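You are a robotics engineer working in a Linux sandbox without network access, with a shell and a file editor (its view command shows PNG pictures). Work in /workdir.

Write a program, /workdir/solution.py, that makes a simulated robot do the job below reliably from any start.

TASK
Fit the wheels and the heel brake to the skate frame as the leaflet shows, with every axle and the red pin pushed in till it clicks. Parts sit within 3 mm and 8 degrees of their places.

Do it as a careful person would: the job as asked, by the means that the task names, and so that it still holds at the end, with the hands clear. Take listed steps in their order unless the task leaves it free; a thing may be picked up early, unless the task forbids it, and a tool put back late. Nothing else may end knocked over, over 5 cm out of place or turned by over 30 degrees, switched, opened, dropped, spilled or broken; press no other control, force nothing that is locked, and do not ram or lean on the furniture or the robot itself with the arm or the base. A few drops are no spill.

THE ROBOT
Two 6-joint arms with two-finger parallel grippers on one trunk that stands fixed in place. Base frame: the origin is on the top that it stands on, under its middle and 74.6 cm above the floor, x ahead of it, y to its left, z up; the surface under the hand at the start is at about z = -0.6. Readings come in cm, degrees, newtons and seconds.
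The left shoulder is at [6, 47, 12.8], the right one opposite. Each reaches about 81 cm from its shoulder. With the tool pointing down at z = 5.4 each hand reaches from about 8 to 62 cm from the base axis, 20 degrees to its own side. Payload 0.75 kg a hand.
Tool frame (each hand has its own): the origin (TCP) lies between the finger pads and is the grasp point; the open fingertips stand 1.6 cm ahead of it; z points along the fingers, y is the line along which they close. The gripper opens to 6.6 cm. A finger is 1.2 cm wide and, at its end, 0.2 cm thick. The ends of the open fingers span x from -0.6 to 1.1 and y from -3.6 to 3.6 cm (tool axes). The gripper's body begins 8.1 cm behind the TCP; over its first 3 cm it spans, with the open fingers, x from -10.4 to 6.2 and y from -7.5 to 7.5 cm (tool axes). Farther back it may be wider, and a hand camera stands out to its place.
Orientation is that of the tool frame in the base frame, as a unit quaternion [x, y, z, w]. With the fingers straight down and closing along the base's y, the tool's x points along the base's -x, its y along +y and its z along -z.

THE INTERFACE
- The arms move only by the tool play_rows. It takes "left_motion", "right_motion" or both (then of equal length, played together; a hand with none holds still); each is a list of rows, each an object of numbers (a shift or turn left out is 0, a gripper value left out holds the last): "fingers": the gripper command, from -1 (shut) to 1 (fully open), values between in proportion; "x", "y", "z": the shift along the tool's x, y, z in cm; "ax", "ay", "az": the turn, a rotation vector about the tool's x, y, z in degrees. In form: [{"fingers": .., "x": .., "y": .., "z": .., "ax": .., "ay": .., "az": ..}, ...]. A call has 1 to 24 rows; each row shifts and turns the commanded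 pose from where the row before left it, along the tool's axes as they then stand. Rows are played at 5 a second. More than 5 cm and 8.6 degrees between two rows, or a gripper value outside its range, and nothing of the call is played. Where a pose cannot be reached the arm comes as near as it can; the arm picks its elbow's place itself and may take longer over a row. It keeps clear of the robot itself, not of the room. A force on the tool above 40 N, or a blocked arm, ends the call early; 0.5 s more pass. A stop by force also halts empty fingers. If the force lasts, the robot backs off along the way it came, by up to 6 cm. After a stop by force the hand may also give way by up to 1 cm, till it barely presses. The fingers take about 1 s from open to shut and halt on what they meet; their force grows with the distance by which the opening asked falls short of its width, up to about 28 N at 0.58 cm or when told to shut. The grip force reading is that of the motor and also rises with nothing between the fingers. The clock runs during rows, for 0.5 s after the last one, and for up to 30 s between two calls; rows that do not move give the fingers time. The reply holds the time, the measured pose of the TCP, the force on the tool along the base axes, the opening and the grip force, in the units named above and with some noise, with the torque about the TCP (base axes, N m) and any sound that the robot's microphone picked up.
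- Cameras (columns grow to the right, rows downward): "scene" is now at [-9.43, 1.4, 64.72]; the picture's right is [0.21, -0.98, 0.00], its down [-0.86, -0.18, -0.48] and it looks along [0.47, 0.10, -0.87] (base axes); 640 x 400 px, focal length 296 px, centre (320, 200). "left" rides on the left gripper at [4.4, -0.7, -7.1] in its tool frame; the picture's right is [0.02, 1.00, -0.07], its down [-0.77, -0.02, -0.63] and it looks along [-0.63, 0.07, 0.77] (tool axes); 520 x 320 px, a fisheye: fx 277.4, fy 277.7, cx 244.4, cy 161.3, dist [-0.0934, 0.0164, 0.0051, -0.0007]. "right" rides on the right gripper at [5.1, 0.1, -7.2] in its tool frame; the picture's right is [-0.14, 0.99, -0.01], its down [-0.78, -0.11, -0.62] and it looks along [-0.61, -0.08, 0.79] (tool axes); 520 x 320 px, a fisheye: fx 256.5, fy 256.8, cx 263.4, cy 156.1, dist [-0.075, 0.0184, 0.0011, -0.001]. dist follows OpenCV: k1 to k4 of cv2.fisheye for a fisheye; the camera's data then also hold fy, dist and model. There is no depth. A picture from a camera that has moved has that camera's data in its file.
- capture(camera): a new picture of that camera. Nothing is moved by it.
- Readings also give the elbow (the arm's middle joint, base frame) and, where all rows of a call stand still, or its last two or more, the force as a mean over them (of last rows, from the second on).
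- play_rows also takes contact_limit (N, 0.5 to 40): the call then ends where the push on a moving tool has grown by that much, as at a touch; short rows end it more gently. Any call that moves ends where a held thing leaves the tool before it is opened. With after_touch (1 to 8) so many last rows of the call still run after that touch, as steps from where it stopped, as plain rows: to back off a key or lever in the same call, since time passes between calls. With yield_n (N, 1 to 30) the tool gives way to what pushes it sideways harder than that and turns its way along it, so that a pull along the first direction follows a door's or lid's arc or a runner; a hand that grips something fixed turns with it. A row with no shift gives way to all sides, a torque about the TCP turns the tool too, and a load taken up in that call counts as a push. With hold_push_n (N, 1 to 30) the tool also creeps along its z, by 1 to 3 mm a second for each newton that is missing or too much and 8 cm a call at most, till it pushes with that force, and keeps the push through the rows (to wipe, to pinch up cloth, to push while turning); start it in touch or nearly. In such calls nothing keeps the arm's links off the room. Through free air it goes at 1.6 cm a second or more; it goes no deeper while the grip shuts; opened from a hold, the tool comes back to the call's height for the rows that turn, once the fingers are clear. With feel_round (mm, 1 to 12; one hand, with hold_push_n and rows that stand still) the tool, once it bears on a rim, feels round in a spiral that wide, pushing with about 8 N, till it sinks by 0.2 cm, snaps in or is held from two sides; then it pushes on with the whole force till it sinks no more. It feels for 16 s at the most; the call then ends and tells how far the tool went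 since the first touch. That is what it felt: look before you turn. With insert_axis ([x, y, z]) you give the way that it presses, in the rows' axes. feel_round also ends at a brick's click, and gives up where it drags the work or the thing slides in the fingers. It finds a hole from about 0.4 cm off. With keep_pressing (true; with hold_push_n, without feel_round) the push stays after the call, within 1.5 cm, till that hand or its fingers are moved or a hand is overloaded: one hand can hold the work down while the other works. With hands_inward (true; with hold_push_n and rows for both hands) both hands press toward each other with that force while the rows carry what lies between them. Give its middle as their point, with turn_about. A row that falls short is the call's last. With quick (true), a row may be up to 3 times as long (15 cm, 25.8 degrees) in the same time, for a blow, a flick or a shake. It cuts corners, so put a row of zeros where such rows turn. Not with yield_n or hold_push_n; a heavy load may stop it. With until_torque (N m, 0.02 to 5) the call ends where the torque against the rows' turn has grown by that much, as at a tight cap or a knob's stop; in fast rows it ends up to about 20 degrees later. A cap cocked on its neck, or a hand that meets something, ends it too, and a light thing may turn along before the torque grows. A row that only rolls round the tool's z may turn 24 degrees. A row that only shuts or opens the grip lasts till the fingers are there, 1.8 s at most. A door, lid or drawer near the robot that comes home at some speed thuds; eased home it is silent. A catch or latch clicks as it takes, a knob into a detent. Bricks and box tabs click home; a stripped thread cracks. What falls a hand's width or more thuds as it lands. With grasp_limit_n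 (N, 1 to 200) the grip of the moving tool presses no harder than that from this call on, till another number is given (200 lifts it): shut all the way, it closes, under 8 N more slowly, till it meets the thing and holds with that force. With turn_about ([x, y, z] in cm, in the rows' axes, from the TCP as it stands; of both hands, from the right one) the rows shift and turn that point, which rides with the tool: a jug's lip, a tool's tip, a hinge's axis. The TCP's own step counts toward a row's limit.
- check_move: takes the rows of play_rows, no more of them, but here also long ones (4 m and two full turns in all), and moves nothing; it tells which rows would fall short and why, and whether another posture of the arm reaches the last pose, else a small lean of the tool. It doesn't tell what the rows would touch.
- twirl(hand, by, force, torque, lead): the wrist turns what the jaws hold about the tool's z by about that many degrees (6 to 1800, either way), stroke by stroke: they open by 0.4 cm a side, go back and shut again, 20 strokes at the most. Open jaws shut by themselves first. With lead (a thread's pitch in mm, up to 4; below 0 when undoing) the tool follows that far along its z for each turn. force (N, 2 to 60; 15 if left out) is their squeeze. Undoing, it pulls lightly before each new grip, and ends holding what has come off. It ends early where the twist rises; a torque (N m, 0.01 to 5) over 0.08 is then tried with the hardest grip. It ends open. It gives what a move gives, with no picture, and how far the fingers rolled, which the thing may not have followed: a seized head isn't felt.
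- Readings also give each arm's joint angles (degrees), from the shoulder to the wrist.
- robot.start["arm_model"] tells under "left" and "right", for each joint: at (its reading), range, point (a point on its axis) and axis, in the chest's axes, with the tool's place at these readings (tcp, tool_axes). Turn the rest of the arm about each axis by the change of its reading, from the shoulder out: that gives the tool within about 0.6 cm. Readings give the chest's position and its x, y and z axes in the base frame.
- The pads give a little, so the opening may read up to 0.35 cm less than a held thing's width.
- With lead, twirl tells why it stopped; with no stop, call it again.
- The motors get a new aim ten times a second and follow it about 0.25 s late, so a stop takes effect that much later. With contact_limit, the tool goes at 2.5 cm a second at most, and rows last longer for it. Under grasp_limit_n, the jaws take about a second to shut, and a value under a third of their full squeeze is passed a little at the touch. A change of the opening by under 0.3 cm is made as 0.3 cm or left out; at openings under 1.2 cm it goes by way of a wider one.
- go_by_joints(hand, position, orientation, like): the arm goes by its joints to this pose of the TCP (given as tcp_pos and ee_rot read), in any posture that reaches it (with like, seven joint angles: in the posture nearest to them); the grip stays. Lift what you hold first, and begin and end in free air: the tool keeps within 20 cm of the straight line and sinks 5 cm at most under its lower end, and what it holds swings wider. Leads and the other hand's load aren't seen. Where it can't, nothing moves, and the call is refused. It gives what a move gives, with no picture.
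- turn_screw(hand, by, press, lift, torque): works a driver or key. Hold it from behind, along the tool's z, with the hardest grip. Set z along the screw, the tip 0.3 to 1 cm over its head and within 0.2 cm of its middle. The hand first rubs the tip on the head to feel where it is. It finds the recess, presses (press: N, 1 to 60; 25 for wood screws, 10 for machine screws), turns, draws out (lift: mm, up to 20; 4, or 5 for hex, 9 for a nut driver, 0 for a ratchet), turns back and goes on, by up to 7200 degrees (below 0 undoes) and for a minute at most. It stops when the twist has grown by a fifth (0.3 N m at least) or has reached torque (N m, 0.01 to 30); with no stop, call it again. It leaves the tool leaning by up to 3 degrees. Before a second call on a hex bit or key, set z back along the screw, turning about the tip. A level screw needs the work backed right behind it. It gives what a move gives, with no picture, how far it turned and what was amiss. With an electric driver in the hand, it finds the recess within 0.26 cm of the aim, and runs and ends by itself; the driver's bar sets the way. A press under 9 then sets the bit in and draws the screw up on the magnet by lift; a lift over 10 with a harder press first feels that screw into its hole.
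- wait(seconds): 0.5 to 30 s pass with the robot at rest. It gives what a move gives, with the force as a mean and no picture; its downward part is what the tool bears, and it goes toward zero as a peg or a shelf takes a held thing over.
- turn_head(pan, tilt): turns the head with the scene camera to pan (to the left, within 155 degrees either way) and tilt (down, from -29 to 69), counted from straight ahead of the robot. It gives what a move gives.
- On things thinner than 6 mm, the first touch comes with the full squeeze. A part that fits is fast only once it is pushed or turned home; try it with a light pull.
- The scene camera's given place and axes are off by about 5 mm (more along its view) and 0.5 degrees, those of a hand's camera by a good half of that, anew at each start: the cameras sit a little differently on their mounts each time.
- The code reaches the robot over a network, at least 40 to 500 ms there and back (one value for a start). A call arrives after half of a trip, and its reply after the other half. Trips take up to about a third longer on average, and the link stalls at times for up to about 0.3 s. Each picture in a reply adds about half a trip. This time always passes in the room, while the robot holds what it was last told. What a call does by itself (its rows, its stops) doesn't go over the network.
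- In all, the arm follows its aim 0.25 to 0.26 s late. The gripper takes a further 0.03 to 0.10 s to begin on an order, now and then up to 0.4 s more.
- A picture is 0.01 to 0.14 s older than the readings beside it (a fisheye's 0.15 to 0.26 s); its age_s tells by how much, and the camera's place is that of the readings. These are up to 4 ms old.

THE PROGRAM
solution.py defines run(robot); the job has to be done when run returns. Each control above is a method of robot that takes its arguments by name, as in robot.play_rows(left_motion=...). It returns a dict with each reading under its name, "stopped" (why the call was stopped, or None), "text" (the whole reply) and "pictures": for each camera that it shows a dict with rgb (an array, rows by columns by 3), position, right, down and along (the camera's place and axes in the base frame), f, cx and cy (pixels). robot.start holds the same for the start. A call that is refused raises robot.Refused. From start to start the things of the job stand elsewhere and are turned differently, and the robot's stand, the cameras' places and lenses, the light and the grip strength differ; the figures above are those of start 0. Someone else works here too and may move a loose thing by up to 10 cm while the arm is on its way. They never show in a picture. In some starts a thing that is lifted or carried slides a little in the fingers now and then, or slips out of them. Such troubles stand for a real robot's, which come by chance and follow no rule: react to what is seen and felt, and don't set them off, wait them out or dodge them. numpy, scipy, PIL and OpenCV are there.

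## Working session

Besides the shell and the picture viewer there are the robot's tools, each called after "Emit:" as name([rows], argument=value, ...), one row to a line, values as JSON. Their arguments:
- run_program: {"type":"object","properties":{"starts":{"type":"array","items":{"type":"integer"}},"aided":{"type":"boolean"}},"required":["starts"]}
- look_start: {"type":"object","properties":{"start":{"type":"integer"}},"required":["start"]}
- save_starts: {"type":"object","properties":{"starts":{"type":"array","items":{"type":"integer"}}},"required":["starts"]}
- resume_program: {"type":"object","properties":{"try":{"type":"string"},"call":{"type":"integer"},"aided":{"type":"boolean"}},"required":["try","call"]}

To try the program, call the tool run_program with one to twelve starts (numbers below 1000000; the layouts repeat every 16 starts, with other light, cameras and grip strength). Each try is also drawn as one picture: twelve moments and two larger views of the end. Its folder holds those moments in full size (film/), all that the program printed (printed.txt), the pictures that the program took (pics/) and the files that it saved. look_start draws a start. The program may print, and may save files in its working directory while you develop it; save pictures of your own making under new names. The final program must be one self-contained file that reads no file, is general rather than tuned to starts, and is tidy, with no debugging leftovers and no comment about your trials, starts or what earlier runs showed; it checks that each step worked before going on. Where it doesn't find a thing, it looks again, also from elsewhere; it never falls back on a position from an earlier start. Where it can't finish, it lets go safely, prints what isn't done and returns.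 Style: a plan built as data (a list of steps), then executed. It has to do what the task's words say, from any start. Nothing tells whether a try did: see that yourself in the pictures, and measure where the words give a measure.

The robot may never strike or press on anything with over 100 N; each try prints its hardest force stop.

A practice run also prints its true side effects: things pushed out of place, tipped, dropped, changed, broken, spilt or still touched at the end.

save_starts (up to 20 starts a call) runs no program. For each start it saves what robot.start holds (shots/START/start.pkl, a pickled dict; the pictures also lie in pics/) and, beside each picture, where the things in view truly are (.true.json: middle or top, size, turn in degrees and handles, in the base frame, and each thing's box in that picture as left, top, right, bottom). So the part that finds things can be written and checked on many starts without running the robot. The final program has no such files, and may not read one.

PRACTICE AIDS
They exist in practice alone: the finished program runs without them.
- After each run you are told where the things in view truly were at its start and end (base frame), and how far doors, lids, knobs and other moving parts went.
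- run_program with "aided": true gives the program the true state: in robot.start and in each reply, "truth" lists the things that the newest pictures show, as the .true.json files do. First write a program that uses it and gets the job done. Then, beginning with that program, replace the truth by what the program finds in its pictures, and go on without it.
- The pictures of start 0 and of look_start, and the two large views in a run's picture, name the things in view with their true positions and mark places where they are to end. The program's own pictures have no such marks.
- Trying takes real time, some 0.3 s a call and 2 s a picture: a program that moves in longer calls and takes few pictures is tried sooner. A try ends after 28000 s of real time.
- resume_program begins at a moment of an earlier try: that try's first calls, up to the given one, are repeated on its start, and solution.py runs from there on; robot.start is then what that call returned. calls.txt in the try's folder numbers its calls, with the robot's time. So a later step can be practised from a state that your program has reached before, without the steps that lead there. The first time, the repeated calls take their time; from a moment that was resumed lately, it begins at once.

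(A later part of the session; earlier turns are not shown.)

```bash
cd /workdir && cat src/d_vision.py
```

```text
# ---------------------------------------------------------------- pictures

WORK_AREA = box((-12, 80), (-60, 75), (-10, 30))
TINTS = {"pale": (0, 0), "green": (-0.23, -0.1), "wood": (0.21, -0.35), "orange": (0.58, -0.75),
         "gold": (0.18, -1.0), "red": (0.8, -0.1), "blue": (-0.4, 0.4)}


def colour_masks(rgb):
    """Which pixels have which colour, going by the logarithms of red and blue over green."""
    logs = np.log(cv2.GaussianBlur(rgb, (0, 0), 0.8) + 12)
    tint, light = logs[..., ::2] - logs[..., 1:2], logs.mean(axis=2)
    some, cast = tint[light > 3.4][::7], np.array([0.06, -0.04])
    for _ in range(6):
        cast = np.vstack([cast, some[norm(some - cast, axis=1) < 0.11]]).mean(axis=0)
    nearest = np.argmin([((tint - cast - value) ** 2).sum(axis=2) for value in TINTS.values()], axis=0)
    masks = {name: nearest == index for index, name in enumerate(TINTS)}
    table = np.median(light[masks["green"]] if masks["green"].any() else light)
    masks["dark"] = masks["pale"] & (light < table - 0.05)
    masks["pale"] &= ~masks["dark"]
    return masks


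def camera_pose(picture):
    axes = np.c_[picture["right"], picture["down"], picture["along"]]
    return pose(Rotation.from_matrix(axes).as_matrix(), picture["position"])


class Fit:
    """A pose found in a picture, with the share and the number of its edge samples that were seen."""

    def __init__(self, frame, share=0.0, seen=0, merit=-np.inf, mix=None, spread=None):
        self.pose, self.share, self.seen, self.merit = frame, share, seen, merit
        self.mix, self.spread = mix, spread


class View:
    """A picture with its lens, its pose and the edges in it."""

    BINS = 12

    def __init__(self, picture):
        self.rgb = np.asarray(picture["rgb"], np.float32)
        self.size = np.array(self.rgb.shape[1::-1])
        self.focal = np.array([picture["f"], picture.get("fy", picture["f"])])
        self.centre = np.array([picture["cx"], picture["cy"]]) - 0.5
        self.fisheye = picture["dist"] if picture.get("model") == "fisheye" else None
        self.pose = camera_pose(picture)
        self.masks = colour_masks(self.rgb)
        self.find_edges()

    def bend(self, angle):
        if self.fisheye is None:
            return np.tan(np.minimum(angle, 1.5))
        angle = np.minimum(angle, 1.5)
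        return angle * np.polyval(np.r_[self.fisheye[::-1], 1], angle ** 2)

    def project(self, points):
        local = (points - self.pose[:3, 3]) @ self.pose[:3, :3]
        off = norm(local[..., :2], axis=-1, keepdims=True) + 1e-9
        return local[..., :2] / off * self.bend(np.arctan2(off, local[..., 2:])) * self.focal + self.centre

    def rays(self, pixels):
        flat = (np.asarray(pixels) - self.centre) / self.focal
        table = np.linspace(0, 1.4, 600)
        angle = np.interp(norm(flat, axis=-1, keepdims=True), self.bend(table), table)
        return np.concatenate([unit(flat) * np.sin(angle), np.cos(angle)], -1) @ self.pose[:3, :3].T

    def on_level(self, pixels, height):
        rays, eye = self.rays(pixels), self.pose[:3, 3]
        return eye + rays * (height - eye[2]) / np.minimum(rays[..., 2:], -1e-3)

    def shows(self, pixels, margin=3):
        inside = ((pixels >= margin) & (pixels < self.size - 1 - margin)).all(axis=-1)
        return inside & self.sample(self.lit, pixels)

    def sample(self, layer, pixels):
        nearest = np.clip(pixels + 0.5, 0, self.size - 1).astype(int)
        return layer[nearest[..., 1], nearest[..., 0]]

    def mask(self, colours):
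        mask = np.any([self.masks[name] for name in colours], axis=0) & self.lit
        mask[[0, -1]] = mask[:, [0, -1]] = False
        return mask

    def coloured(self, colours, points, screen=Shape()):
        """The share of the points that show in one of the colours; hidden ones count half."""
        hits = self.sample(self.mask(colours), self.project(points))
        return np.where(screen.hides(points, self.pose[:3, 3]), 0.5, hits).mean()

    def spot(self, marks, level, screen, count):
        """Standing poses at which a thing's marks fall on their colours, the best first."""
        random = np.random.default_rng(0)
        coarse = np.dstack(np.meshgrid(*(np.arange(1.5, extent, 4) for extent in self.size)))
        hidden = screen.hides(self.on_level(coarse.reshape(-1, 2), level), self.pose[:3, 3])
        hidden = cv2.resize(hidden.reshape(coarse.shape[:2]).astype(np.float32), tuple(self.size)) > 0.5
        layers = [np.where(hidden, 0.3 + 0.4 * self.mask(colours), self.mask(colours)) for colours, _ in marks]
        pixels, points = np.argwhere(layers[0] == 1)[:, ::-1], marks[0][1]
        pixels = pixels[WORK_AREA.contains(self.on_level(pixels, level))]
        if len(pixels) < 4:
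            return []
        pixels, keys = random.choice(pixels, 5000), random.choice(points, 5000)
        flat = np.array([1, 1j, 0])
        size = np.abs(points @ flat).mean() + 1
        yaws = random.uniform(-np.pi, np.pi, len(keys))
        places = self.on_level(pixels, level + keys[:, 2:]) @ flat - keys @ flat * np.exp(1j * yaws)
        for jitter in (1.2, 0.8, 0.5, 0.3, 0.2):
            spins = np.exp(1j * yaws)
            score = np.ones(len(places))
            for layer, (_, points) in zip(layers, marks):
                at = places[:, None] + np.outer(spins, points @ flat)
                at = np.dstack(np.broadcast_arrays(at.real, at.imag, level + points[:, 2]))
                score *= 0.1 + self.sample(layer, self.project(at)).mean(axis=1)
            ranked = np.c_[places.real, places.imag, spins.real, spins.imag][np.argsort(-score)[:500]]
            best = self.distinct(ranked, np.diag([1, 1, size, size]) ** 2, 0.5 * size, 20)
            noise = jitter * random.standard_normal((3, 50, len(best)))
            noise[:, 0] = 0
            places = (best[:, 0] + noise[0] + 1j * (best[:, 1] + noise[1])).ravel()
            yaws = (np.arctan2(best[:, 3], best[:, 2]) + noise[2] / size).ravel()
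        return [standing((x, y, level), heading(facing)) for x, y, *facing in best[:count]]

    def find_edges(self):
        """Edge points to a fraction of a pixel, with the direction across each."""
        smooth = cv2.GaussianBlur(self.rgb, (0, 0), 0.8)
        grey = smooth.mean(axis=2)
        tint = cv2.GaussianBlur(smooth - grey[..., None], (0, 0), 0.7)
        layers = np.dstack([grey, tint * 1.2])
        dx, dy = (cv2.Scharr(layers, -1, *order, scale=1 / 32) for order in ((1, 0), (0, 1)))
        xx, xy, yy = (np.einsum("ijk,ijk->ij", a, b) for a, b in ((dx, dx), (dx, dy), (dy, dy)))
        angle = 0.5 * np.arctan2(2 * xy, xx - yy)
        strength = np.sqrt(0.5 * (xx + yy + np.hypot(xx - yy, 2 * xy)))
        rows, columns = np.indices(grey.shape, np.float32)
        across = np.dstack([np.cos(angle), np.sin(angle)])
        grid = np.dstack([columns, rows])
        ahead, behind = (cv2.remap(strength, grid + sign * across, None, cv2.INTER_LINEAR) for sign in (1, -1))
        self.lit = np.ones(grey.shape, bool)
        if self.fisheye is not None:
            self.lit = norm((grid - self.centre), axis=2) < 0.49 * self.size[0]
        floor = np.median(strength) * 1.8 + 0.012 * grey
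        keep = (strength > ahead) & (strength >= behind) & (strength > floor) & self.lit
        _, labels, stats, _ = cv2.connectedComponentsWithStats(keep.astype(np.uint8))
        keep &= stats[labels, cv2.CC_STAT_AREA] >= 5
        offset = 0.5 * (behind - ahead)[keep] / (ahead + behind - 2 * strength)[keep]
        self.edges = grid[keep] + offset[:, None] * across[keep]
        self.angles = angle[keep]
        self.clarity = np.minimum(strength[keep] / floor[keep] / 2.5, 1)
        self.tree = cKDTree(self.keys(self.edges, self.angles))
        self.distances = None

    @staticmethod
    def keys(pixels, angles):
        return np.c_[pixels, 5 * np.cos(2 * angles), 5 * np.sin(2 * angles)]

    def distance_maps(self):
        """For each direction, how far every pixel is from an edge that runs so."""
        if self.distances is None:
            column, row = np.clip(self.edges.round(), 0, self.size - 1).astype(int).T
            maps = []
            for angle in np.arange(self.BINS) * np.pi / self.BINS:
                alike = np.abs(np.sin(self.angles - angle)) < 0.28
                blank = np.ones(self.lit.shape, np.uint8)
                blank[row[alike], column[alike]] = 0
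                far = cv2.distanceTransform(blank, cv2.DIST_L2, 3)
                far[~self.lit] = far[[0, -1]] = far[:, [0, -1]] = 4
                maps.append(np.minimum(far, 50))
            self.distances = np.array(maps)
        return self.distances

    def outline(self, shape, screen, cell=3.0):
        """The samples of a placed shape that show as edges: points and their edges' directions."""
        eye = self.pose[:3, 3]
        point, normal, along = shape.samples.transpose(1, 0, 2)
        sight = unit(point - eye)
        curved = ~along.any(axis=1)
        keep = ~curved | (np.abs((normal * sight).sum(axis=1)) < 0.066)
        point, normal, along, sight, curved = (a[keep] for a in (point, normal, along, sight, curved))
        along = np.where(curved[:, None], np.cross(normal, sight), along)
        pixels, angles = self.trace(point, along)
        keep = np.flatnonzero(self.shows(pixels))
        keep = keep[~(shape.bulk() + screen.bulk()).hides(point[keep] + 0.03 * normal[keep], eye)]
        cells = np.c_[pixels[keep] // cell, np.round(angles[keep] * 4 / np.pi) % 4] @ [4, 4000, 1]
        keep = keep[np.unique(cells, return_index=True)[1]]
        return point[keep], along[keep]

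    def trace(self, points, along):
        pixels = self.project(points)
        run = self.project(points + 0.02 * along) - pixels
        return pixels, np.arctan2(run[:, 0], -run[:, 1])

    def flow(self, points, twists):
        """How far each twist moves each point in the picture."""
        steps = twists[:, None, :3] + np.cross(twists[:, None, 3:], points)
        return (self.project(points + 0.01 * steps) - self.project(points)) / 0.01

    def search(self, points, along, twists, tries=3):
        """The few mixes of the twists that bring the outline nearest to edges, by annealed sampling."""
        random = np.random.default_rng(0)
        some = random.permutation(len(points))[:220]
        pixels, angles = self.trace(points[some], along[some])
        flow = self.flow(points[some], twists).reshape(len(twists), -1)
        maps = self.distance_maps()
        layer = (np.round(angles * self.BINS / np.pi).astype(int) % self.BINS) * maps[0].size
        spread = flow @ flow.T / len(some)
        reach = np.sqrt(np.trace(spread))
        mixes = 1.2 * random.standard_normal((int(np.clip(150 * reach, 300, 4000)), len(twists)))
        mixes[0] = 0
        for blur in np.geomspace(np.clip(reach / 5, 1.5, 6), 1.2, 7):
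            at = (mixes.astype(np.float32) @ flow.astype(np.float32) + pixels.astype(np.float32).ravel() + 0.5).astype(np.int32)
            column, row = np.clip(at[:, ::2], 0, self.size[0] - 1), np.clip(at[:, 1::2], 0, self.size[1] - 1)
            far = maps.ravel()[layer + row * self.size[0] + column] / np.float32(blur)
            merit = (1 / (1 + far * far)).mean(axis=1) - 0.002 * (mixes ** 2).sum(axis=1)
            ranked = mixes[np.argsort(-merit)[:300]]
            best = self.distinct(ranked, spread, blur, 24)
            jitter = np.linalg.cholesky(inv(2 * np.eye(len(twists)) + 2.5 * spread / blur ** 2))
            mixes = np.repeat(best, 30, axis=0)
            mixes = np.vstack([best, mixes + random.standard_normal(mixes.shape) @ jitter.T])
        return self.distinct(best, spread, 2.5, tries)

    @staticmethod
    def distinct(ranked, spread, apart, count):
        chosen = []
        while len(ranked) and len(chosen) < count:
            chosen.append(ranked[0])
            gaps = ranked - ranked[0]
            ranked = ranked[((gaps @ spread) * gaps).sum(axis=1) > apart ** 2]
        return np.array(chosen)

    def match(self, points, along):
        """For each sample: the direction across it, the distance to its edge and how far that is trusted."""
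        pixels, angles = self.trace(points, along)
        across = np.c_[np.cos(angles), np.sin(angles)]
        far, nearest = self.tree.query(self.keys(pixels, angles))
        miss = ((self.edges[nearest] - pixels) * across).sum(axis=1)
        aside = np.maximum(far ** 2 - miss ** 2, 0)
        return across, miss, self.clarity[nearest] / (1 + (aside / 7) ** 2)

    def fit(self, shape, guess, twists, screen=Shape()):
        """The pose of a shape whose edges match the picture's, within the leeway of the twists."""
        placed = shape.at(guess)
        points, along = self.outline(placed, screen)
        if len(points) < 10:
            return Fit(guess)
        middle = points.mean(axis=0)

        def motion(mix):
            slide, spin = np.split(mix @ twists, 2)
            return shift(slide + np.cross(spin, middle)) @ turn(np.degrees(spin), middle)

        best = Fit(guess)
        for mix in self.search(points, along, twists):
            for tolerances in ((2.5, 2.0, 1.5, 1.2), (1.2, 1.0, 0.8, 0.8, 0.8)):
                start = motion(mix)
                shown, runs = self.outline(placed.at(start), screen)
                if len(shown) < 10:
                    break
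                for tolerance in tolerances:
                    step = motion(mix) @ inv(start)
                    now = carry(step, shown)
                    across, miss, trust = self.match(now, runs @ step[:3, :3].T)
                    slopes = (self.flow(now, twists) * across).sum(axis=2)
                    weighted = slopes * 0.3 * trust / (1 + (miss / tolerance / 1.5) ** 2) ** 2
                    spread = inv(weighted @ slopes.T + np.eye(len(mix)))
                    mix = mix + spread @ (weighted @ miss - mix)
            else:
                seen = (np.minimum(1.5 * trust, 1) * np.exp(-0.5 * (miss / 1.1) ** 2)).sum()
                merit = seen / max(len(shown), 0.8 * len(points)) - 0.002 * mix @ mix
                if merit > best.merit:
                    best = Fit(motion(mix) @ guess, seen / len(shown), seen, merit, mix, spread)
        return best
```

```bash
cd /workdir && cat src/e_things.py src/f_arm.py
```

```text
# ---------------------------------------------------------------- what is known of each thing

DOWN = turn(180 * Y)
FINGERTIP = np.array([0.3, 0, 1.4])
HALF_TURNS = [SAME, turn(180 * Z)]
ROLLS = [turn(angle * X) for angle in range(0, 360, 10)]
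GREEN, WOOD, PALE, DARK, BLUE = ({name} for name in ("green", "wood", "pale", "dark", "blue"))
ORANGE, GOLD, RED = {"orange", "gold", "red"}, {"gold", "orange"}, {"red", "orange"}
ANY_COLOUR = {*TINTS, "dark"}


class Thing:
    """A shape with coloured marks, the ways it can lie on a table, and its pose on whatever bears it."""

    postures = [SAME]
    lookalikes = [SAME]
    contents = ()

    def __init__(self, name, shape, marks):
        self.name, self.shape, self.marks = name, shape, marks
        self.bearer = self.local = None
        self.seen_close = False

    @property
    def pose(self):
        return self.bearer.pose @ self.local

    @property
    def found(self):
        return self.bearer is not None and (not isinstance(self.bearer, Thing) or self.bearer.found)

    def whole(self):
        """The shape to look for."""
        return self.shape

    def put(self, frame, bearer=None):
        self.bearer = bearer or self.bearer
        self.local = inv(self.bearer.pose) @ frame

    def lying(self, frame, level=0):
        """The pose, raised or lowered till the thing rests at that level."""
        return shift(Z * (level - carry(frame, self.shape.samples[:, 0])[:, 2].min())) @ frame


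class Stand(Thing):
    """A thing with parts in its slots."""

    lookalikes = HALF_TURNS

    def __init__(self, name, shape, marks, slots, parts):
        super().__init__(name, shape, marks)
        self.slots, self.parts = slots, parts
        for part, slot in zip(parts, slots):
            part.bearer, part.local = self, slot

    @property
    def contents(self):
        return [part for part in self.parts if part.bearer is self]

    def whole(self):
        return self.shape + join(part.shape.at(part.local) for part in self.contents)

    def sort(self, view):
        """Tells by their colours which part is in which slot."""
        shares = [[view.coloured(part.marks[0][0], carry(self.pose @ slot, part.marks[0][1])) for slot in self.slots]
                  for part in self.contents]
        for part, index in zip(self.contents, linear_sum_assignment(shares, maximize=True)[1]):
            part.local = self.slots[index]


class Grip:
    """The tool's pose on a part, the part's width there, and how much less this grip is liked."""

    def __init__(self, point, yaw, pitch, width, cost=0):
        self.pose = standing(point, yaw) @ turn(-pitch * Y) @ DOWN @ shift(-FINGERTIP)
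        self.width, self.cost = width, cost


class Part(Thing):
    """A thing to fit. It comes to its seat along its way: through free air, then through tight places.

    Both are given as distances from the seat. Its twins are the turns that leave it the same.
    """

    way = -Z
    twins = [SAME]
    clicks = False
    fitted = False


class Wheel(Part):
    twins = [roll @ half for roll in ROLLS for half in HALF_TURNS]
    grips = [Grip((0, 0, 2.2), 90, 0, 2.38)]
    free, tight = (6.0, 2.4), (1.2, 0.1)

    def __init__(self, name, colours, radius):
        tread = spokes(12) * (radius - 0.6)
        around = np.vstack([spokes(12) * (radius + 1.5) + side * X for side in (-1.5, 1.5)])
        super().__init__(name, wheel_shape(radius), [(colours, tread), (ANY_COLOUR - colours, around)])
        self.postures = [self.lying(UPRIGHT), self.lying(SAME)]


class Pin(Part):
    way = X
    twins = ROLLS
    clicks = True

    def __init__(self, name, colours, head, shaft, length):
        marks = [(colours, grid((-1.2, -0.8, -0.4), (-0.3, 0.3), 0)),
                 (PALE | DARK, grid(np.linspace(0.7, length - 0.5, 6), 0, 0)),
                 (GREEN | WOOD, grid((-2.5, -1, 0.5, 2, 3.5), (-1.6, 1.6), 0))]
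        super().__init__(name, pin_shape(head, shaft, length), marks)
        self.postures = [self.lying(turn(Y * np.degrees((head - shaft) / length))), self.lying(SAME)]
        self.grips = [Grip((-1.0, 0, -0.1), 0, pitch, 2 * head, cost) for pitch, cost in ((25, 0), (35, 0.3), (45, 1))]
        self.free, self.tight = (length + 2, length + 0.4), (length - 0.6, length - 1.5, 1.4, 0.5)


class Holder(Part):
    grips = [Grip((0, 0.8, 2.1), yaw, pitch, 4.6, cost)
             for yaw, cost in ((90, 0), (-90, 4)) for pitch in range(-40, 51, 10)]
    free, tight = (5.6, 2.7), (1.7, 0.6, 0)

    def __init__(self):
        body = np.vstack([grid((-1.8, 1.8), (-1.8, 1.8), (0.5, 3.2)), grid((-2.15, 2.15), (3, 4.3, 5.6, 7.2), 2)])
        around = np.vstack([grid((-4.5, 4.5), (-2, 1, 4, 7), 2), grid((-2, 0, 2), (-4.5, 9), 2), grid(0, (4, 5, 6, 7), 2)])
        super().__init__("brake holder", holder_shape(), [(BLUE, body), (ANY_COLOUR - BLUE, around)])
        self.postures = [self.lying(turn(vector)) for vector in (ORIGIN, 90 * Y, -90 * Y, 180 * Y, 90 * X)]


class Pad(Part):
    twins = HALF_TURNS
    lookalikes = [turn(yaw * Z) for yaw in range(0, 180, 30)]
    grips = [Grip((0, 0, 2.9), yaw, pitch, 3.02 if yaw % 180 else 3.6)
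             for yaw in (0, 90) for pitch in range(-40, 51, 10)]
    free, tight = (4.0, 2.5), (1.5, 0)

    def __init__(self):
        around = carry(shift(0, 0, 1.9) @ UPRIGHT, spokes(16) * 4)
        super().__init__("brake pad", pad_shape(), [(DARK, grid((-1.2, 0, 1.2), (-1.4, 0, 1.4), (0.4, 3.4))), (GREEN, around)])


def make_frame():
    along = np.linspace(-18, 13, 12)
    board = np.vstack([grid(-3.2, np.linspace(-20.2, 16.2, 12), 1.2), grid((-2, 0), (-20.4, 16.2), 1.2)])
    around = np.vstack([grid((-5.2, 9), along[::2], 0), grid((-3, -1, 1), (-22.5, 19), 0)])
    return Thing("skate frame", frame_shape(), [(WOOD, board), (PALE, grid((-1.7, 1.5), along, 4.2)), (GREEN, around)])


def make_leaflet():
    sheet = np.vstack([grid(0.58 * z, np.linspace(-20, 20, 7), z) for z in (0.9, 4, 9)])
    beside = np.vstack([grid(0.58 * z, (-22.5, 22.5), z) for z in (0, 2, 4)])
    return Thing("leaflet", leaflet_shape(), [(PALE, sheet), (GREEN, grid(-1.2, np.linspace(-20, 20, 9), 0)), (GREEN, beside)])


def make_rack():
    tops = np.vstack([carry(slot, grid(0, (-1.5, 0, 1.5), 2.6)) for slot in RACK_SLOTS])
    rim = np.vstack([grid((-5.2, 5.2), np.linspace(-8.5, 8.5, 5), 2.2), grid((-2, 0, 2), (-8.5, 8.5), 2.2)])
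    around = np.vstack([grid((-8, 8), (-8, -4, 0, 4, 8), 1.2), grid((-4, 0, 4), (-11, 11), 1.2)])
    wheels = [Wheel(*data) for data in [("white wheel", PALE, 3.6), ("orange wheel", ORANGE, 3.8)] * 2]
    return Stand("wheel rack", rack_shape(), [(WOOD, rim), (ORANGE, tops), (PALE, tops), (GREEN, around)], RACK_SLOTS, wheels)


def make_rest():
    wood = grid((-3, 0, 3), (-9.5, -6, -2, 2, 6, 9.5), 1)
    around = np.vstack([grid((-5, 5), (-8, -4, 0, 4, 8), 0.6), grid((-2.5, 0, 2.5), (-11.5, 11.5), 0.6)])
    pins = [Pin("gold axle", GOLD, 0.78, 0.37, 4.12) for _ in range(3)]
    pins += [Pin("black axle", DARK, 0.78, 0.37, 4.84), Pin("red pin", RED, 0.67, 0.25, 4.84)]
    return Stand("axle rest", rest_shape(), [(WOOD, wood), (GREEN, around)], REST_SLOTS, pins)


# ---------------------------------------------------------------- the arms

class Trouble(Exception):
    """Something did not go as it should."""


class Chain:
    """An arm's links. Its angles: waist, upper arm's lean, elbow, forearm roll, wrist bend, wrist roll."""

    AXES = (Z, Y, Y, Z, Y, Z)
    LOWEST = np.array([-125, -50, 20, -140, 16, -168])
    HIGHEST = np.array([125, 78, 158, 140, 121, 168])

    def __init__(self, model, chest):
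        corners = np.array([model["point"][1], model["point"][3], model["point"][5], model["tcp"]])
        self.shoulder = corners[0] + chest
        self.upper, self.fore, self.hand = norm(np.diff(corners, axis=0), axis=1)

    def frames(self, angles):
        """The frame before each joint, and last the tool's."""
        frames = [shift(self.shoulder)]
        for axis, angle, length in zip(self.AXES, angles, (0, self.upper, self.fore, 0, 0, self.hand)):
            frames.append(frames[-1] @ turn(axis * angle) @ shift(Z * length))
        return frames

    def tool(self, angles):
        return self.frames(angles)[-1]

    def twists(self, angles):
        """The hand's twist for a degree of each joint."""
        return np.vstack([leeway(joint, 0, axis) for joint, axis in zip(self.frames(angles), self.AXES)])

    def levers(self, angles):
        """How far the tool point goes for a radian of each joint."""
        slide, spin = np.hsplit(np.degrees(self.twists(angles)), 2)
        return slide + np.cross(spin, self.tool(angles)[:3, 3])

    def angles(self, tool):
        """The angles for a tool pose; beyond its reach the arm points there, stretched."""
        wrist = carry(tool, -self.hand * Z) - self.shoulder
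        elbow = np.arccos(np.clip((wrist @ wrist - self.upper ** 2 - self.fore ** 2) / (2 * self.upper * self.fore), -1, 1))
        lean = (np.arctan2(norm(wrist[:2]), wrist[2])
                - np.arctan2(self.fore * np.sin(elbow), self.upper + self.fore * np.cos(elbow)))
        waist = heading(wrist)
        rest = (turn(Z * waist) @ turn(Y * np.degrees(lean + elbow))).T @ tool
        wrist_angles = (np.arctan2(rest[1, 2], rest[0, 2]), np.arccos(np.clip(rest[2, 2], -1, 1)),
                        np.arctan2(rest[2, 1], -rest[2, 0]))
        return np.r_[waist, np.degrees([lean, elbow, *wrist_angles])]

    def margin(self, angles):
        return np.minimum(angles - self.LOWEST, self.HIGHEST - angles).min()


class Arm:
    """Moves one arm, making up for the offsets, the friction and the softness of its joints."""

    SLACK = np.array([0.25, 0.4, 0.35, 0.22, 0.2, 0.22])
    STIFFNESS = np.array([120, 350, 330, 140, 250, 13])
    CLOSE_ENOUGH = np.array([0.03, 0.03, 0.04, 0.35, 0.35, 0.35])
    WIDEST = 6.6

    def __init__(self, robot, side):
        self.robot, self.side = robot, side
        self.chain = Chain(robot.start["arm_model"][side], robot.start["chest position"])
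        self.home = np.array([12 if side == "left" else 2, -18, 102, 0, 96, 0])
        self.offsets, self.sag, self.push = np.zeros((3, 6))
        self.slack = self.SLACK
        self.clicks = 0
        self.command = self.note(robot.start)
        self.bracket = self.mount = inv(self.command) @ camera_pose(robot.start["pictures"][side])

    @property
    def angles(self):
        return self.read + self.offsets

    @property
    def pose(self):
        return self.chain.tool(self.angles)

    def balls(self, angles, gap):
        """Middles and radii of balls that stand for the hand and the forearm."""
        frames = self.chain.frames(angles)
        hand = [(x, side * (gap / 2 + y), 1.68 - back, 0) for side in (-1, 1) for back in (0, 0.7, 1.5, 2.5, 4, 5.7)
                for x in (-0.21 - 0.37 * back, 0.79 + 0.21 * back) for y in (0.1 * back, 0.19 + 0.44 * back)]
        hand += [(-0.5, y, -10, 2.7) for y in (-5.4, -2.7, 0, 2.7, 5.4)]
        hand = np.array(hand + [(0, 0, -14, 4), (-8, 0, -10.5, 2.8), (-5, 0, -13, 2.5), (*self.mount[:3, 3], 2)])
        forearm = np.linspace(frames[2][:3, 3], frames[3][:3, 3], 5)
        return np.vstack([carry(frames[-1], hand[:, :3]), forearm]), np.r_[hand[:, 3], [4] * 5]

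    def note(self, reply):
        tool = pose(Rotation.from_quat(reply[self.side + "_ee_rot"]).as_matrix(), reply[self.side + "_tcp_pos"])
        self.read = self.chain.angles(tool)
        self.gap = reply[self.side + "_finger_gap"]
        self.clicks += "click" in reply["text"]
        return tool

    def look(self):
        view = View(self.robot.capture(camera=self.side)["pictures"][self.side])
        self.read = self.chain.angles(view.pose @ inv(self.bracket))
        view.pose = self.pose @ self.mount
        return view

    def play(self, rows):
        reply = self.robot.play_rows(**{self.side + "_motion": rows})
        tool = self.note(reply)
        if reply["stopped"] or "as far as" in reply["text"] or "now the measured" in reply["text"]:
            self.command, self.push = tool, np.zeros(6)
            raise Trouble(f"the {self.side} arm stopped: {reply['stopped'] or 'a pose is out of its reach'}")

    def send(self, orders):
        """Commands a series of joint angles."""
        rows = []
        for order in orders:
            step = difference(self.chain.tool(order), self.command)
            pieces = int(max(norm(step[:3]) / 4.4, norm(step[3:]) / 7.8)) + 1
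            for angles in np.linspace(self.chain.angles(self.command), order, pieces + 1)[1:]:
                step = difference(inv(self.command) @ self.chain.tool(angles), SAME).round(2)
                rows.append(dict(zip(("x", "y", "z", "ax", "ay", "az"), step.tolist())))
                self.command = self.command @ moved(SAME, step)
        rows += [{}] * 2
        for first in range(0, len(rows), 24):
            self.play(rows[first:first + 24])

    def follow(self, path, force=None):
        """Leads each joint by what its friction takes, and by what a push with that force takes.

        With no force given the hand is in free air, and where it comes to rest tells the joints' sag and slack.
        """
        push = np.zeros(6) if force is None else self.chain.levers(path[-1]) @ force / self.STIFFNESS
        pushes = np.linspace(self.push, push, int(np.abs(push - self.push).max() / 0.8) + 2)[1:]
        path = [*path] + [path[-1]] * (len(pushes) - len(path))
        lead = np.clip(self.chain.angles(self.command) - self.push - self.read - self.sag, -self.slack, self.slack)
        way, orders = np.zeros(6), []
        for row, (before, after) in enumerate(zip([self.angles, *path], path)):
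            way = np.where(np.abs(after - before) > 1e-6, np.sign(after - before), way)
            lead = np.where(way, way * self.slack, 0.7 * lead)
            orders.append(after - self.offsets + self.sag + lead + pushes[min(row, len(pushes) - 1)])
        self.push = push
        far = np.abs(path[-1] - self.angles).max() > 5
        self.send(orders)
        if force is None:
            miss = np.clip(path[-1] - self.angles, -0.8, 0.8) * np.abs(way)
            self.sag = self.sag + (0.75 if far else 0.5) * miss
            self.slack = np.clip(self.slack + (0.05 if far else 0.2) * miss * way, 0.4 * self.SLACK, 2.5 * self.SLACK)

    def paced(self, corners, speed):
        """Joint angles row by row along a path, easing in and out."""
        corners = np.array(corners)
        marks = np.r_[0, np.cumsum(self.lengths(corners) + 1e-9)]
        strides = np.array([0.1])
        while strides.sum() < marks[-1]:
            rows = np.arange(len(strides) + 1)
            strides = np.minimum(np.minimum(0.8 * (rows + 1), 0.1 * (rows[::-1] + 1) ** 2), speed)
        places = np.cumsum(strides) * marks[-1] / strides.sum()
        return np.transpose([np.interp(places, marks, joint) for joint in corners.T])

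    def lengths(self, path):
        """How long each piece of a path is, turns counted in."""
        tools = [self.chain.tool(angles) for angles in path]
        steps = np.array([difference(after, before) for before, after in zip(tools, tools[1:])])
        return np.max([norm(steps[:, :3], axis=1), 0.55 * norm(steps[:, 3:], axis=1),
                       0.4 * np.abs(np.diff(path, axis=0)).max(axis=1)], axis=0)

    def line(self, goal):
        """The joint angles along a straight way; joints that are as good as there stay put."""
        tool = self.pose
        step = difference(goal, tool)
        parts = np.linspace(0, 1, int(norm(step[:3])) + 2)
        path = np.array([self.chain.angles(moved(tool, part * step)) for part in parts])
        if min(map(self.chain.margin, path)) < min(-3, self.chain.margin(path[0]) - 0.5):
            raise Trouble(f"the {self.side} arm doesn't reach that far")
        if norm(step[:3]) > 0.6:
            return path
        change, levers = path[-1] - path[0], self.chain.levers(path[-1])
        spared = change[3:] * (np.abs(change) < self.CLOSE_ENOUGH)[3:]
        change += np.r_[np.linalg.solve(levers[:3].T, spared @ levers[3:]), -spared]
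        return [path[0], path[0] + change * (np.abs(change) >= self.CLOSE_ENOUGH)]

    def slide(self, goal, speed=1.2, force=None):
        self.follow(self.paced(self.line(goal), speed), force)

    def settle(self, goal, within, loose=ORIGIN):
        """Goes to a pose in free air and corrects till it is there; a miss along `loose` counts less."""
        for attempt in range(7):
            miss, askew = np.split(difference(goal, self.pose), 2)
            if max(norm(miss - 0.6 * (miss @ loose) * loose), norm(askew) / 10) < within + 0.008 * attempt:
                return
            self.slide(goal)

    def set_gap(self, gap):
        self.play([{"fingers": float(np.interp(gap, (0, self.WIDEST), (-1, 1)))}, {}, {}])
```

```bash
cd /workdir && cat src/g_calibration.py src/h_bench.py
```

```text
class Calibration:
    """A Kalman filter over what the readings leave out, fed by the hand cameras' pictures.

    For each arm: steady offsets of its joints, offsets that wander with its posture, and how its
    camera sits. Last: the shift and the yaw of the skate frame from where it was first seen.
    """

    STEADY = np.array([1.2, 0.6, 0.6, 2.5, 2.0, 3.2])
    WANDER = np.array([0.06, 0.06, 0.08, 0.15, 0.15, 0.15])
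    CAMERA = np.array([0.3, 0.3, 0.35, 0.35, 0.35, 0.35])
    FRAME = np.array([1.0, 1.0, 0.5, 0.6])

    def __init__(self, arms, frame):
        self.blocks = dict(zip(arms, np.arange(36).reshape(2, 3, 6)))
        self.postures = {arm: arm.read for arm in arms}
        self.first = self.pose = frame
        self.state = np.zeros(40)
        self.spread = np.diag(np.hstack([self.STEADY, self.WANDER, self.CAMERA] * 2 + [self.FRAME]) ** 2)

    def see_fingers(self, arm, view):
        slopes = np.zeros((40, 6))
        slopes[self.blocks[arm][2]] = -leeway(view.pose, 1, 1)
        return self.update(arm, view, fingers(arm.gap), arm.pose, slopes, Shape(), 0.55)

    def see_frame(self, arm, view, shape, screen):
        steady, wander, camera = self.blocks[arm]
        kept = 0.97 * np.exp(-norm(arm.read - self.postures[arm]) / 40)
        self.postures[arm] = arm.read
        self.state[wander] *= kept
        self.spread[wander] *= kept
        self.spread[:, wander] *= kept
        self.spread[wander, wander] += (1 - kept ** 2) * self.WANDER ** 2
        self.apply(arm, view)
        slopes = np.zeros((40, 6))
        slopes[steady] = slopes[wander] = -arm.chain.twists(arm.angles)
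        slopes[camera] = -leeway(view.pose, 1, 1)
        slopes[-4:] = leeway(self.pose, 1, Z)
        return self.update(arm, view, shape, self.pose, slopes, screen, 0.45)

    def update(self, arm, view, shape, guess, slopes, screen, least):
        """Fits the shape with the leeway that the state's spread gives it; tells whether it was seen."""
        root = np.linalg.cholesky(self.spread)
        mixes, sizes, twists = np.linalg.svd(np.vstack([root.T @ slopes, leeway(arm.pose, 0.02, 0.12)]), False)
        fit = view.fit(shape, guess, sizes[:, None] * twists, screen)
        if fit.share < least or fit.seen < 40:
            return False
        gain = root @ mixes[:40]
        self.state += gain @ fit.mix
        self.spread += np.diag(0.05 * gain @ fit.mix) ** 2 - gain @ (np.eye(6) - fit.spread) @ gain.T
        self.apply(arm, view)
        return True

    def apply(self, looking, view):
        for arm, block in self.blocks.items():
            steady, wander, camera = self.state[block]
            arm.offsets, arm.mount = steady + wander, arm.bracket @ moved(SAME, camera)
        self.pose = moved(self.first, np.r_[self.state[-4:-1], self.state[-1] * Z])
        view.pose = looking.pose @ looking.mount


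# ---------------------------------------------------------------- the bench

class Room:
    """Obstacles for one arm, and the ways past them."""

    def __init__(self, arm, obstacles, gap, load=None):
        self.arm, self.gap = arm, gap
        self.planes = np.vstack([planes for planes, _, _ in obstacles.solids])
        self.starts = np.cumsum([0] + [len(planes) for planes, _, _ in obstacles.solids[:-1]])
        self.load = carry(load.local, load.shape.samples[::17, 0]) if load else np.zeros((0, 3))

    def clearance(self, angles):
        middles, radii = self.arm.balls(angles, self.gap)
        middles = np.vstack([middles, carry(self.arm.chain.tool(angles), self.load)])
        heights = middles @ self.planes[:, :3].T + self.planes[:, 3]
        return (np.maximum.reduceat(heights, self.starts, axis=1).min(axis=1) - np.pad(radii, (0, len(self.load)))).min()

    def cost(self, tools, room=1.0):
        """How awkward these poses are, with this much room wanted; infinite if one can't be taken."""
        tilt = angle_between(tools[0][:3, 2], -Z)
        if tilt > 100:
            return np.inf
        angles = np.array([self.arm.chain.angles(tool) for tool in tools])
        margin = self.arm.chain.margin(angles - self.arm.offsets)
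        if margin < 0 or np.ptp(angles, axis=0).max() > 60:
            return np.inf
        clearance = min(map(self.clearance, angles)) / room
        if clearance < 0.1:
            return np.inf
        return (tilt / 35) ** 2 + 4 * max(1 - margin / 25, 0) ** 2 + 1 / min(clearance, 1) + (angles[0, 5] / 200) ** 2

    def raised(self, angles, height):
        """The posture with the arm swung up at the shoulder, till the tool is about that high."""
        reach = self.arm.chain.tool(angles)[:3, 3] - self.arm.chain.shoulder
        rise = height - reach[2] - self.arm.chain.shoulder[2]
        straight_up = self.arm.chain.angles(shift(Z * rise) @ self.arm.chain.tool(angles))
        if self.arm.chain.margin(straight_up) > 5 and np.abs(straight_up - angles).max() < 70:
            return straight_up
        return angles - np.eye(6)[1] * np.degrees(rise / norm(reach[:2]))

    def route(self, goal):
        """Joint angles along the first way that keeps well off everything, else along the best."""
        now, home = self.arm.angles, self.arm.home
        top = max(self.arm.chain.tool(angles)[2, 3] for angles in (now, goal))
        tucked = [np.r_[angles[0], 5, 95, home[3:]] for angles in (now, goal)]
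        routes = [[now, goal]] + [[now, self.raised(now, top + rise), *between, self.raised(goal, top + rise), goal]
                                  for between in ([], tucked) for rise in (2, 5, 9, 14, 20)]
        rated = []
        for corners in routes:
            path = np.array(corners)
            for _ in range(4):
                cuts = np.stack([0.8 * path[:-1] + 0.2 * path[1:], 0.2 * path[:-1] + 0.8 * path[1:]], 1)
                path = np.vstack([now, cuts.reshape(-1, 6), goal])
            marks = np.r_[0, np.cumsum(self.arm.lengths(path))]
            places = np.linspace(0, marks[-1], int(marks[-1] / 1.5) + 2)
            path = np.transpose([np.interp(places, marks, joint) for joint in path.T])
            if self.arm.chain.margin(path) < min(self.arm.chain.margin(path[[0, -1]]), 0) - 1:
                continue
            gaps = np.array([self.clearance(angles) for angles in path])
            wanted = np.minimum(np.minimum(gaps[0] + 0.2 * places, gaps[-1] + 0.2 * places[::-1]) - 0.3, 2.2)
            lack = (wanted - gaps).max()
            if lack <= 0:
                return path
            if gaps.min() > min(gaps[0], gaps[-1], 1.0) - 0.2:
                rated.append((lack, path))
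        if not rated:
            raise Trouble(f"no free way for the {self.arm.side} arm")
        return min(rated, key=lambda entry: entry[0])[1]


class Bench:
    """The arms and the things on the table: finds the things, and moves the arms among them."""

    HEAD_TURNS = [(5, 54), (28, 55), (-25, 55), (0, 68), (0, 42)]
    TABLE_LEVEL = -0.5

    def __init__(self, robot):
        self.robot = robot
        self.arms = [Arm(robot, side) for side in ("left", "right")]
        self.frame, self.rack, self.rest, self.holder = make_frame(), make_rack(), make_rest(), Holder()
        self.parts = [self.holder, Pad(), *self.rack.parts, *self.rest.parts]
        self.things = [self.frame, make_leaflet(), self.rack, self.rest, *self.parts]
        self.calibration = None
        head = robot.start["pictures"]["scene"]["position"]
        circle = carry(UPRIGHT, spokes(12))
        posts = [(ORIGIN, head, 3), (-Z, 2.5 * Z, 6.5)]
        posts += [(arm.chain.shoulder - 14 * Z, arm.chain.shoulder + 3 * Z, 8) for arm in self.arms]
        self.body = Shape(solids=[convex(np.vstack([foot + radius * circle, top + radius * circle]))
                                  for foot, top, radius in posts])

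    @property
    def level(self):
        return self.frame.pose[2, 3] if self.frame.found else self.TABLE_LEVEL

    def load(self, arm):
        return next((part for part in self.parts if part.bearer is arm), None)

    def others(self, *without):
        return join(thing.shape.bulk().at(thing.pose) for thing in self.things if thing.found and thing not in without)

    def screen(self, thing):
        """What may hide a thing."""
        return self.others(thing, *thing.contents) + join(fingers(arm.gap).bulk().at(arm.pose) for arm in self.arms)

    def room(self, arm, gap=None, without=None):
        """The arm's room with what it holds, or for its bare hand at a part."""
        load = None if without else self.load(arm)
        bounds = Shape(solids=[(np.array([plane]), ORIGIN, np.inf) for plane in ((0, 0, 1, -self.level), (0, 1, 0, 66))])
        return Room(arm, self.others(load, without) + self.body + bounds, arm.gap if gap is None else gap, load)

    def travel(self, arm, goal):
        angles = goal if goal.ndim == 1 else arm.chain.angles(goal)
        if np.abs(angles - arm.angles).max() > 0.5:
            arm.follow(arm.paced(self.room(arm).route(angles), 4))

    def park(self, *arms):
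        for arm in arms:
            if np.abs(arm.angles - arm.home).max() > 10:
                self.travel(arm, arm.home)

    def go(self, arm, goal):
        self.park(*(other for other in self.arms if other is not arm))
        self.travel(arm, goal)

    def viewpoint(self, arm, point, distance, yaw=None):
        """The cost and the tool's pose of the handiest clear view of a point, looking along about that yaw."""
        room, eye = self.room(arm, arm.WIDEST), arm.mount[:3, 3]
        aim = shift(-eye - distance * unit(FINGERTIP + 0.5 * X - eye))
        outward = point - arm.chain.shoulder
        lean_axis = unit(np.cross(outward, Z))
        views = []
        for swing, lean in itertools.product(range(-90, 91, 15), range(-30, 61, 10)):
            tool = shift(point) @ turn(lean * lean_axis) @ turn(Z * (swing + (heading(outward) if yaw is None else yaw))) @ DOWN @ aim
            views.append((room.cost([tool], 15) + (swing / (90 if yaw is None else 20)) ** 2, tool))
        return min(views, key=lambda view: view[0])

    def look_at(self, arm, point, distance, yaw=None):
        cost, tool = self.viewpoint(arm, point, distance, yaw)
        if cost == np.inf:
            raise Trouble(f"the {arm.side} hand has no place to look from")
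        self.go(arm, tool)
        return arm.look()

    def find(self, thing, view):
        """Searches a whole picture for a thing on the table; tells whether it is there."""
        screen, shape, best = self.screen(thing), thing.whole(), (0, None)
        turns = (1, 1, 10) if isinstance(thing, Part) else (0, 0, 3)
        for posture in thing.postures:
            marks = [(colours, carry(posture, points)) for colours, points in thing.marks]
            for place, lookalike in itertools.product(view.spot(marks, self.level, screen, 3), thing.lookalikes):
                fit = view.fit(shape, place @ lookalike @ posture, leeway(place, (0.6, 0.6, 0.3), turns), screen)
                colour = np.mean([view.coloured(colours, carry(fit.pose, points), screen) for colours, points in thing.marks])
                if fit.share > 0.45 and colour > 0.45:
                    usual = 0.06 * (posture is thing.postures[0])
                    best = max(best, (fit.merit + colour + usual, fit.pose), key=lambda entry: entry[0])
        if best[1] is None:
            return False
        if thing is self.frame:
            self.calibration = Calibration(self.arms, best[1])
        thing.put(best[1], self.calibration)
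        thing.seen_close = False
        if thing.contents:
            thing.sort(view)
        return True

    def survey(self, wanted):
        """Looks with the scene camera for the things whose places are not known, till the wanted are found."""
        self.park(*self.arms)
        for pan, tilt in self.HEAD_TURNS:
            self.robot.turn_head(pan=pan, tilt=tilt)
            view = View(self.robot.capture(camera="scene")["pictures"]["scene"])
            if self.frame.found:
                fit = view.fit(self.frame.shape, self.frame.pose, leeway(view.pose, 0.7, 0.5), self.screen(self.frame))
                view.pose = self.frame.pose @ inv(fit.pose) @ view.pose
            elif not self.find(self.frame, view):
                continue
            for thing in self.things:
                if thing.bearer is None:
                    self.find(thing, view)
            if all(thing.found for thing in wanted):
                return
        raise Trouble("can't find the " + ", ".join(thing.name for thing in wanted if not thing.found))

    def see_frame(self, arm, view):
        return self.calibration.see_frame(arm, view, self.frame.shape, self.screen(self.frame))

    def calibrate(self, arm):
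        """Shows a hand's camera its own fingers, and the frame from several sides."""
        side = np.sign(arm.chain.shoulder[1])
        good = 0
        for place, yaw, distance in ((8, -70, 30), (11, 0, 21), (3, -90, 19), (0, -10, 19), (8, -45, 25), (10, -110, 22)):
            point = carry(self.frame.pose, (0, side * place - 2, 4))
            view = self.look_at(arm, point, distance, heading(self.frame.pose[:, 0]) + side * yaw)
            self.calibration.see_fingers(arm, view)
            good += self.see_frame(arm, view)
            if good == 4:
                return
        raise Trouble(f"the {arm.side} camera doesn't make out the frame")

    def refit(self, thing, view, shifts, turns):
        """Corrects a thing's pose by a picture; tells whether it was there."""
        screen = self.screen(thing)
        fit = view.fit(thing.whole(), thing.pose, leeway(shift(thing.pose[:3, 3]), shifts, turns), screen)
        colours, points = thing.marks[0]
        if fit.share < 0.5 or view.coloured(colours, carry(fit.pose, points), screen) < 0.3 * isinstance(thing, Part):
            return False
        thing.put(fit.pose)
        return True

    def locate(self, part, view):
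        """Finds a loose part in a hand's picture, where it was or elsewhere; else it counts as lost."""
        stand = part.bearer if isinstance(part.bearer, Stand) else None
        base = stand or part
        doubt = 0.3 if base.seen_close else 0.7
        if not (self.refit(base, view, (doubt, doubt, 0.2), (0.4, 0.4, 6 * doubt)) or self.find(base, view)):
            base.bearer = None
        elif stand:
            if not stand.seen_close:
                stand.sort(view)
            if not (self.refit(part, view, (0.2, 0.2, 0.1), 2) or self.find(part, view)):
                part.bearer = None
        if not part.found:
            raise Trouble(f"the {part.name} is not where it was")
        base.seen_close = True
```

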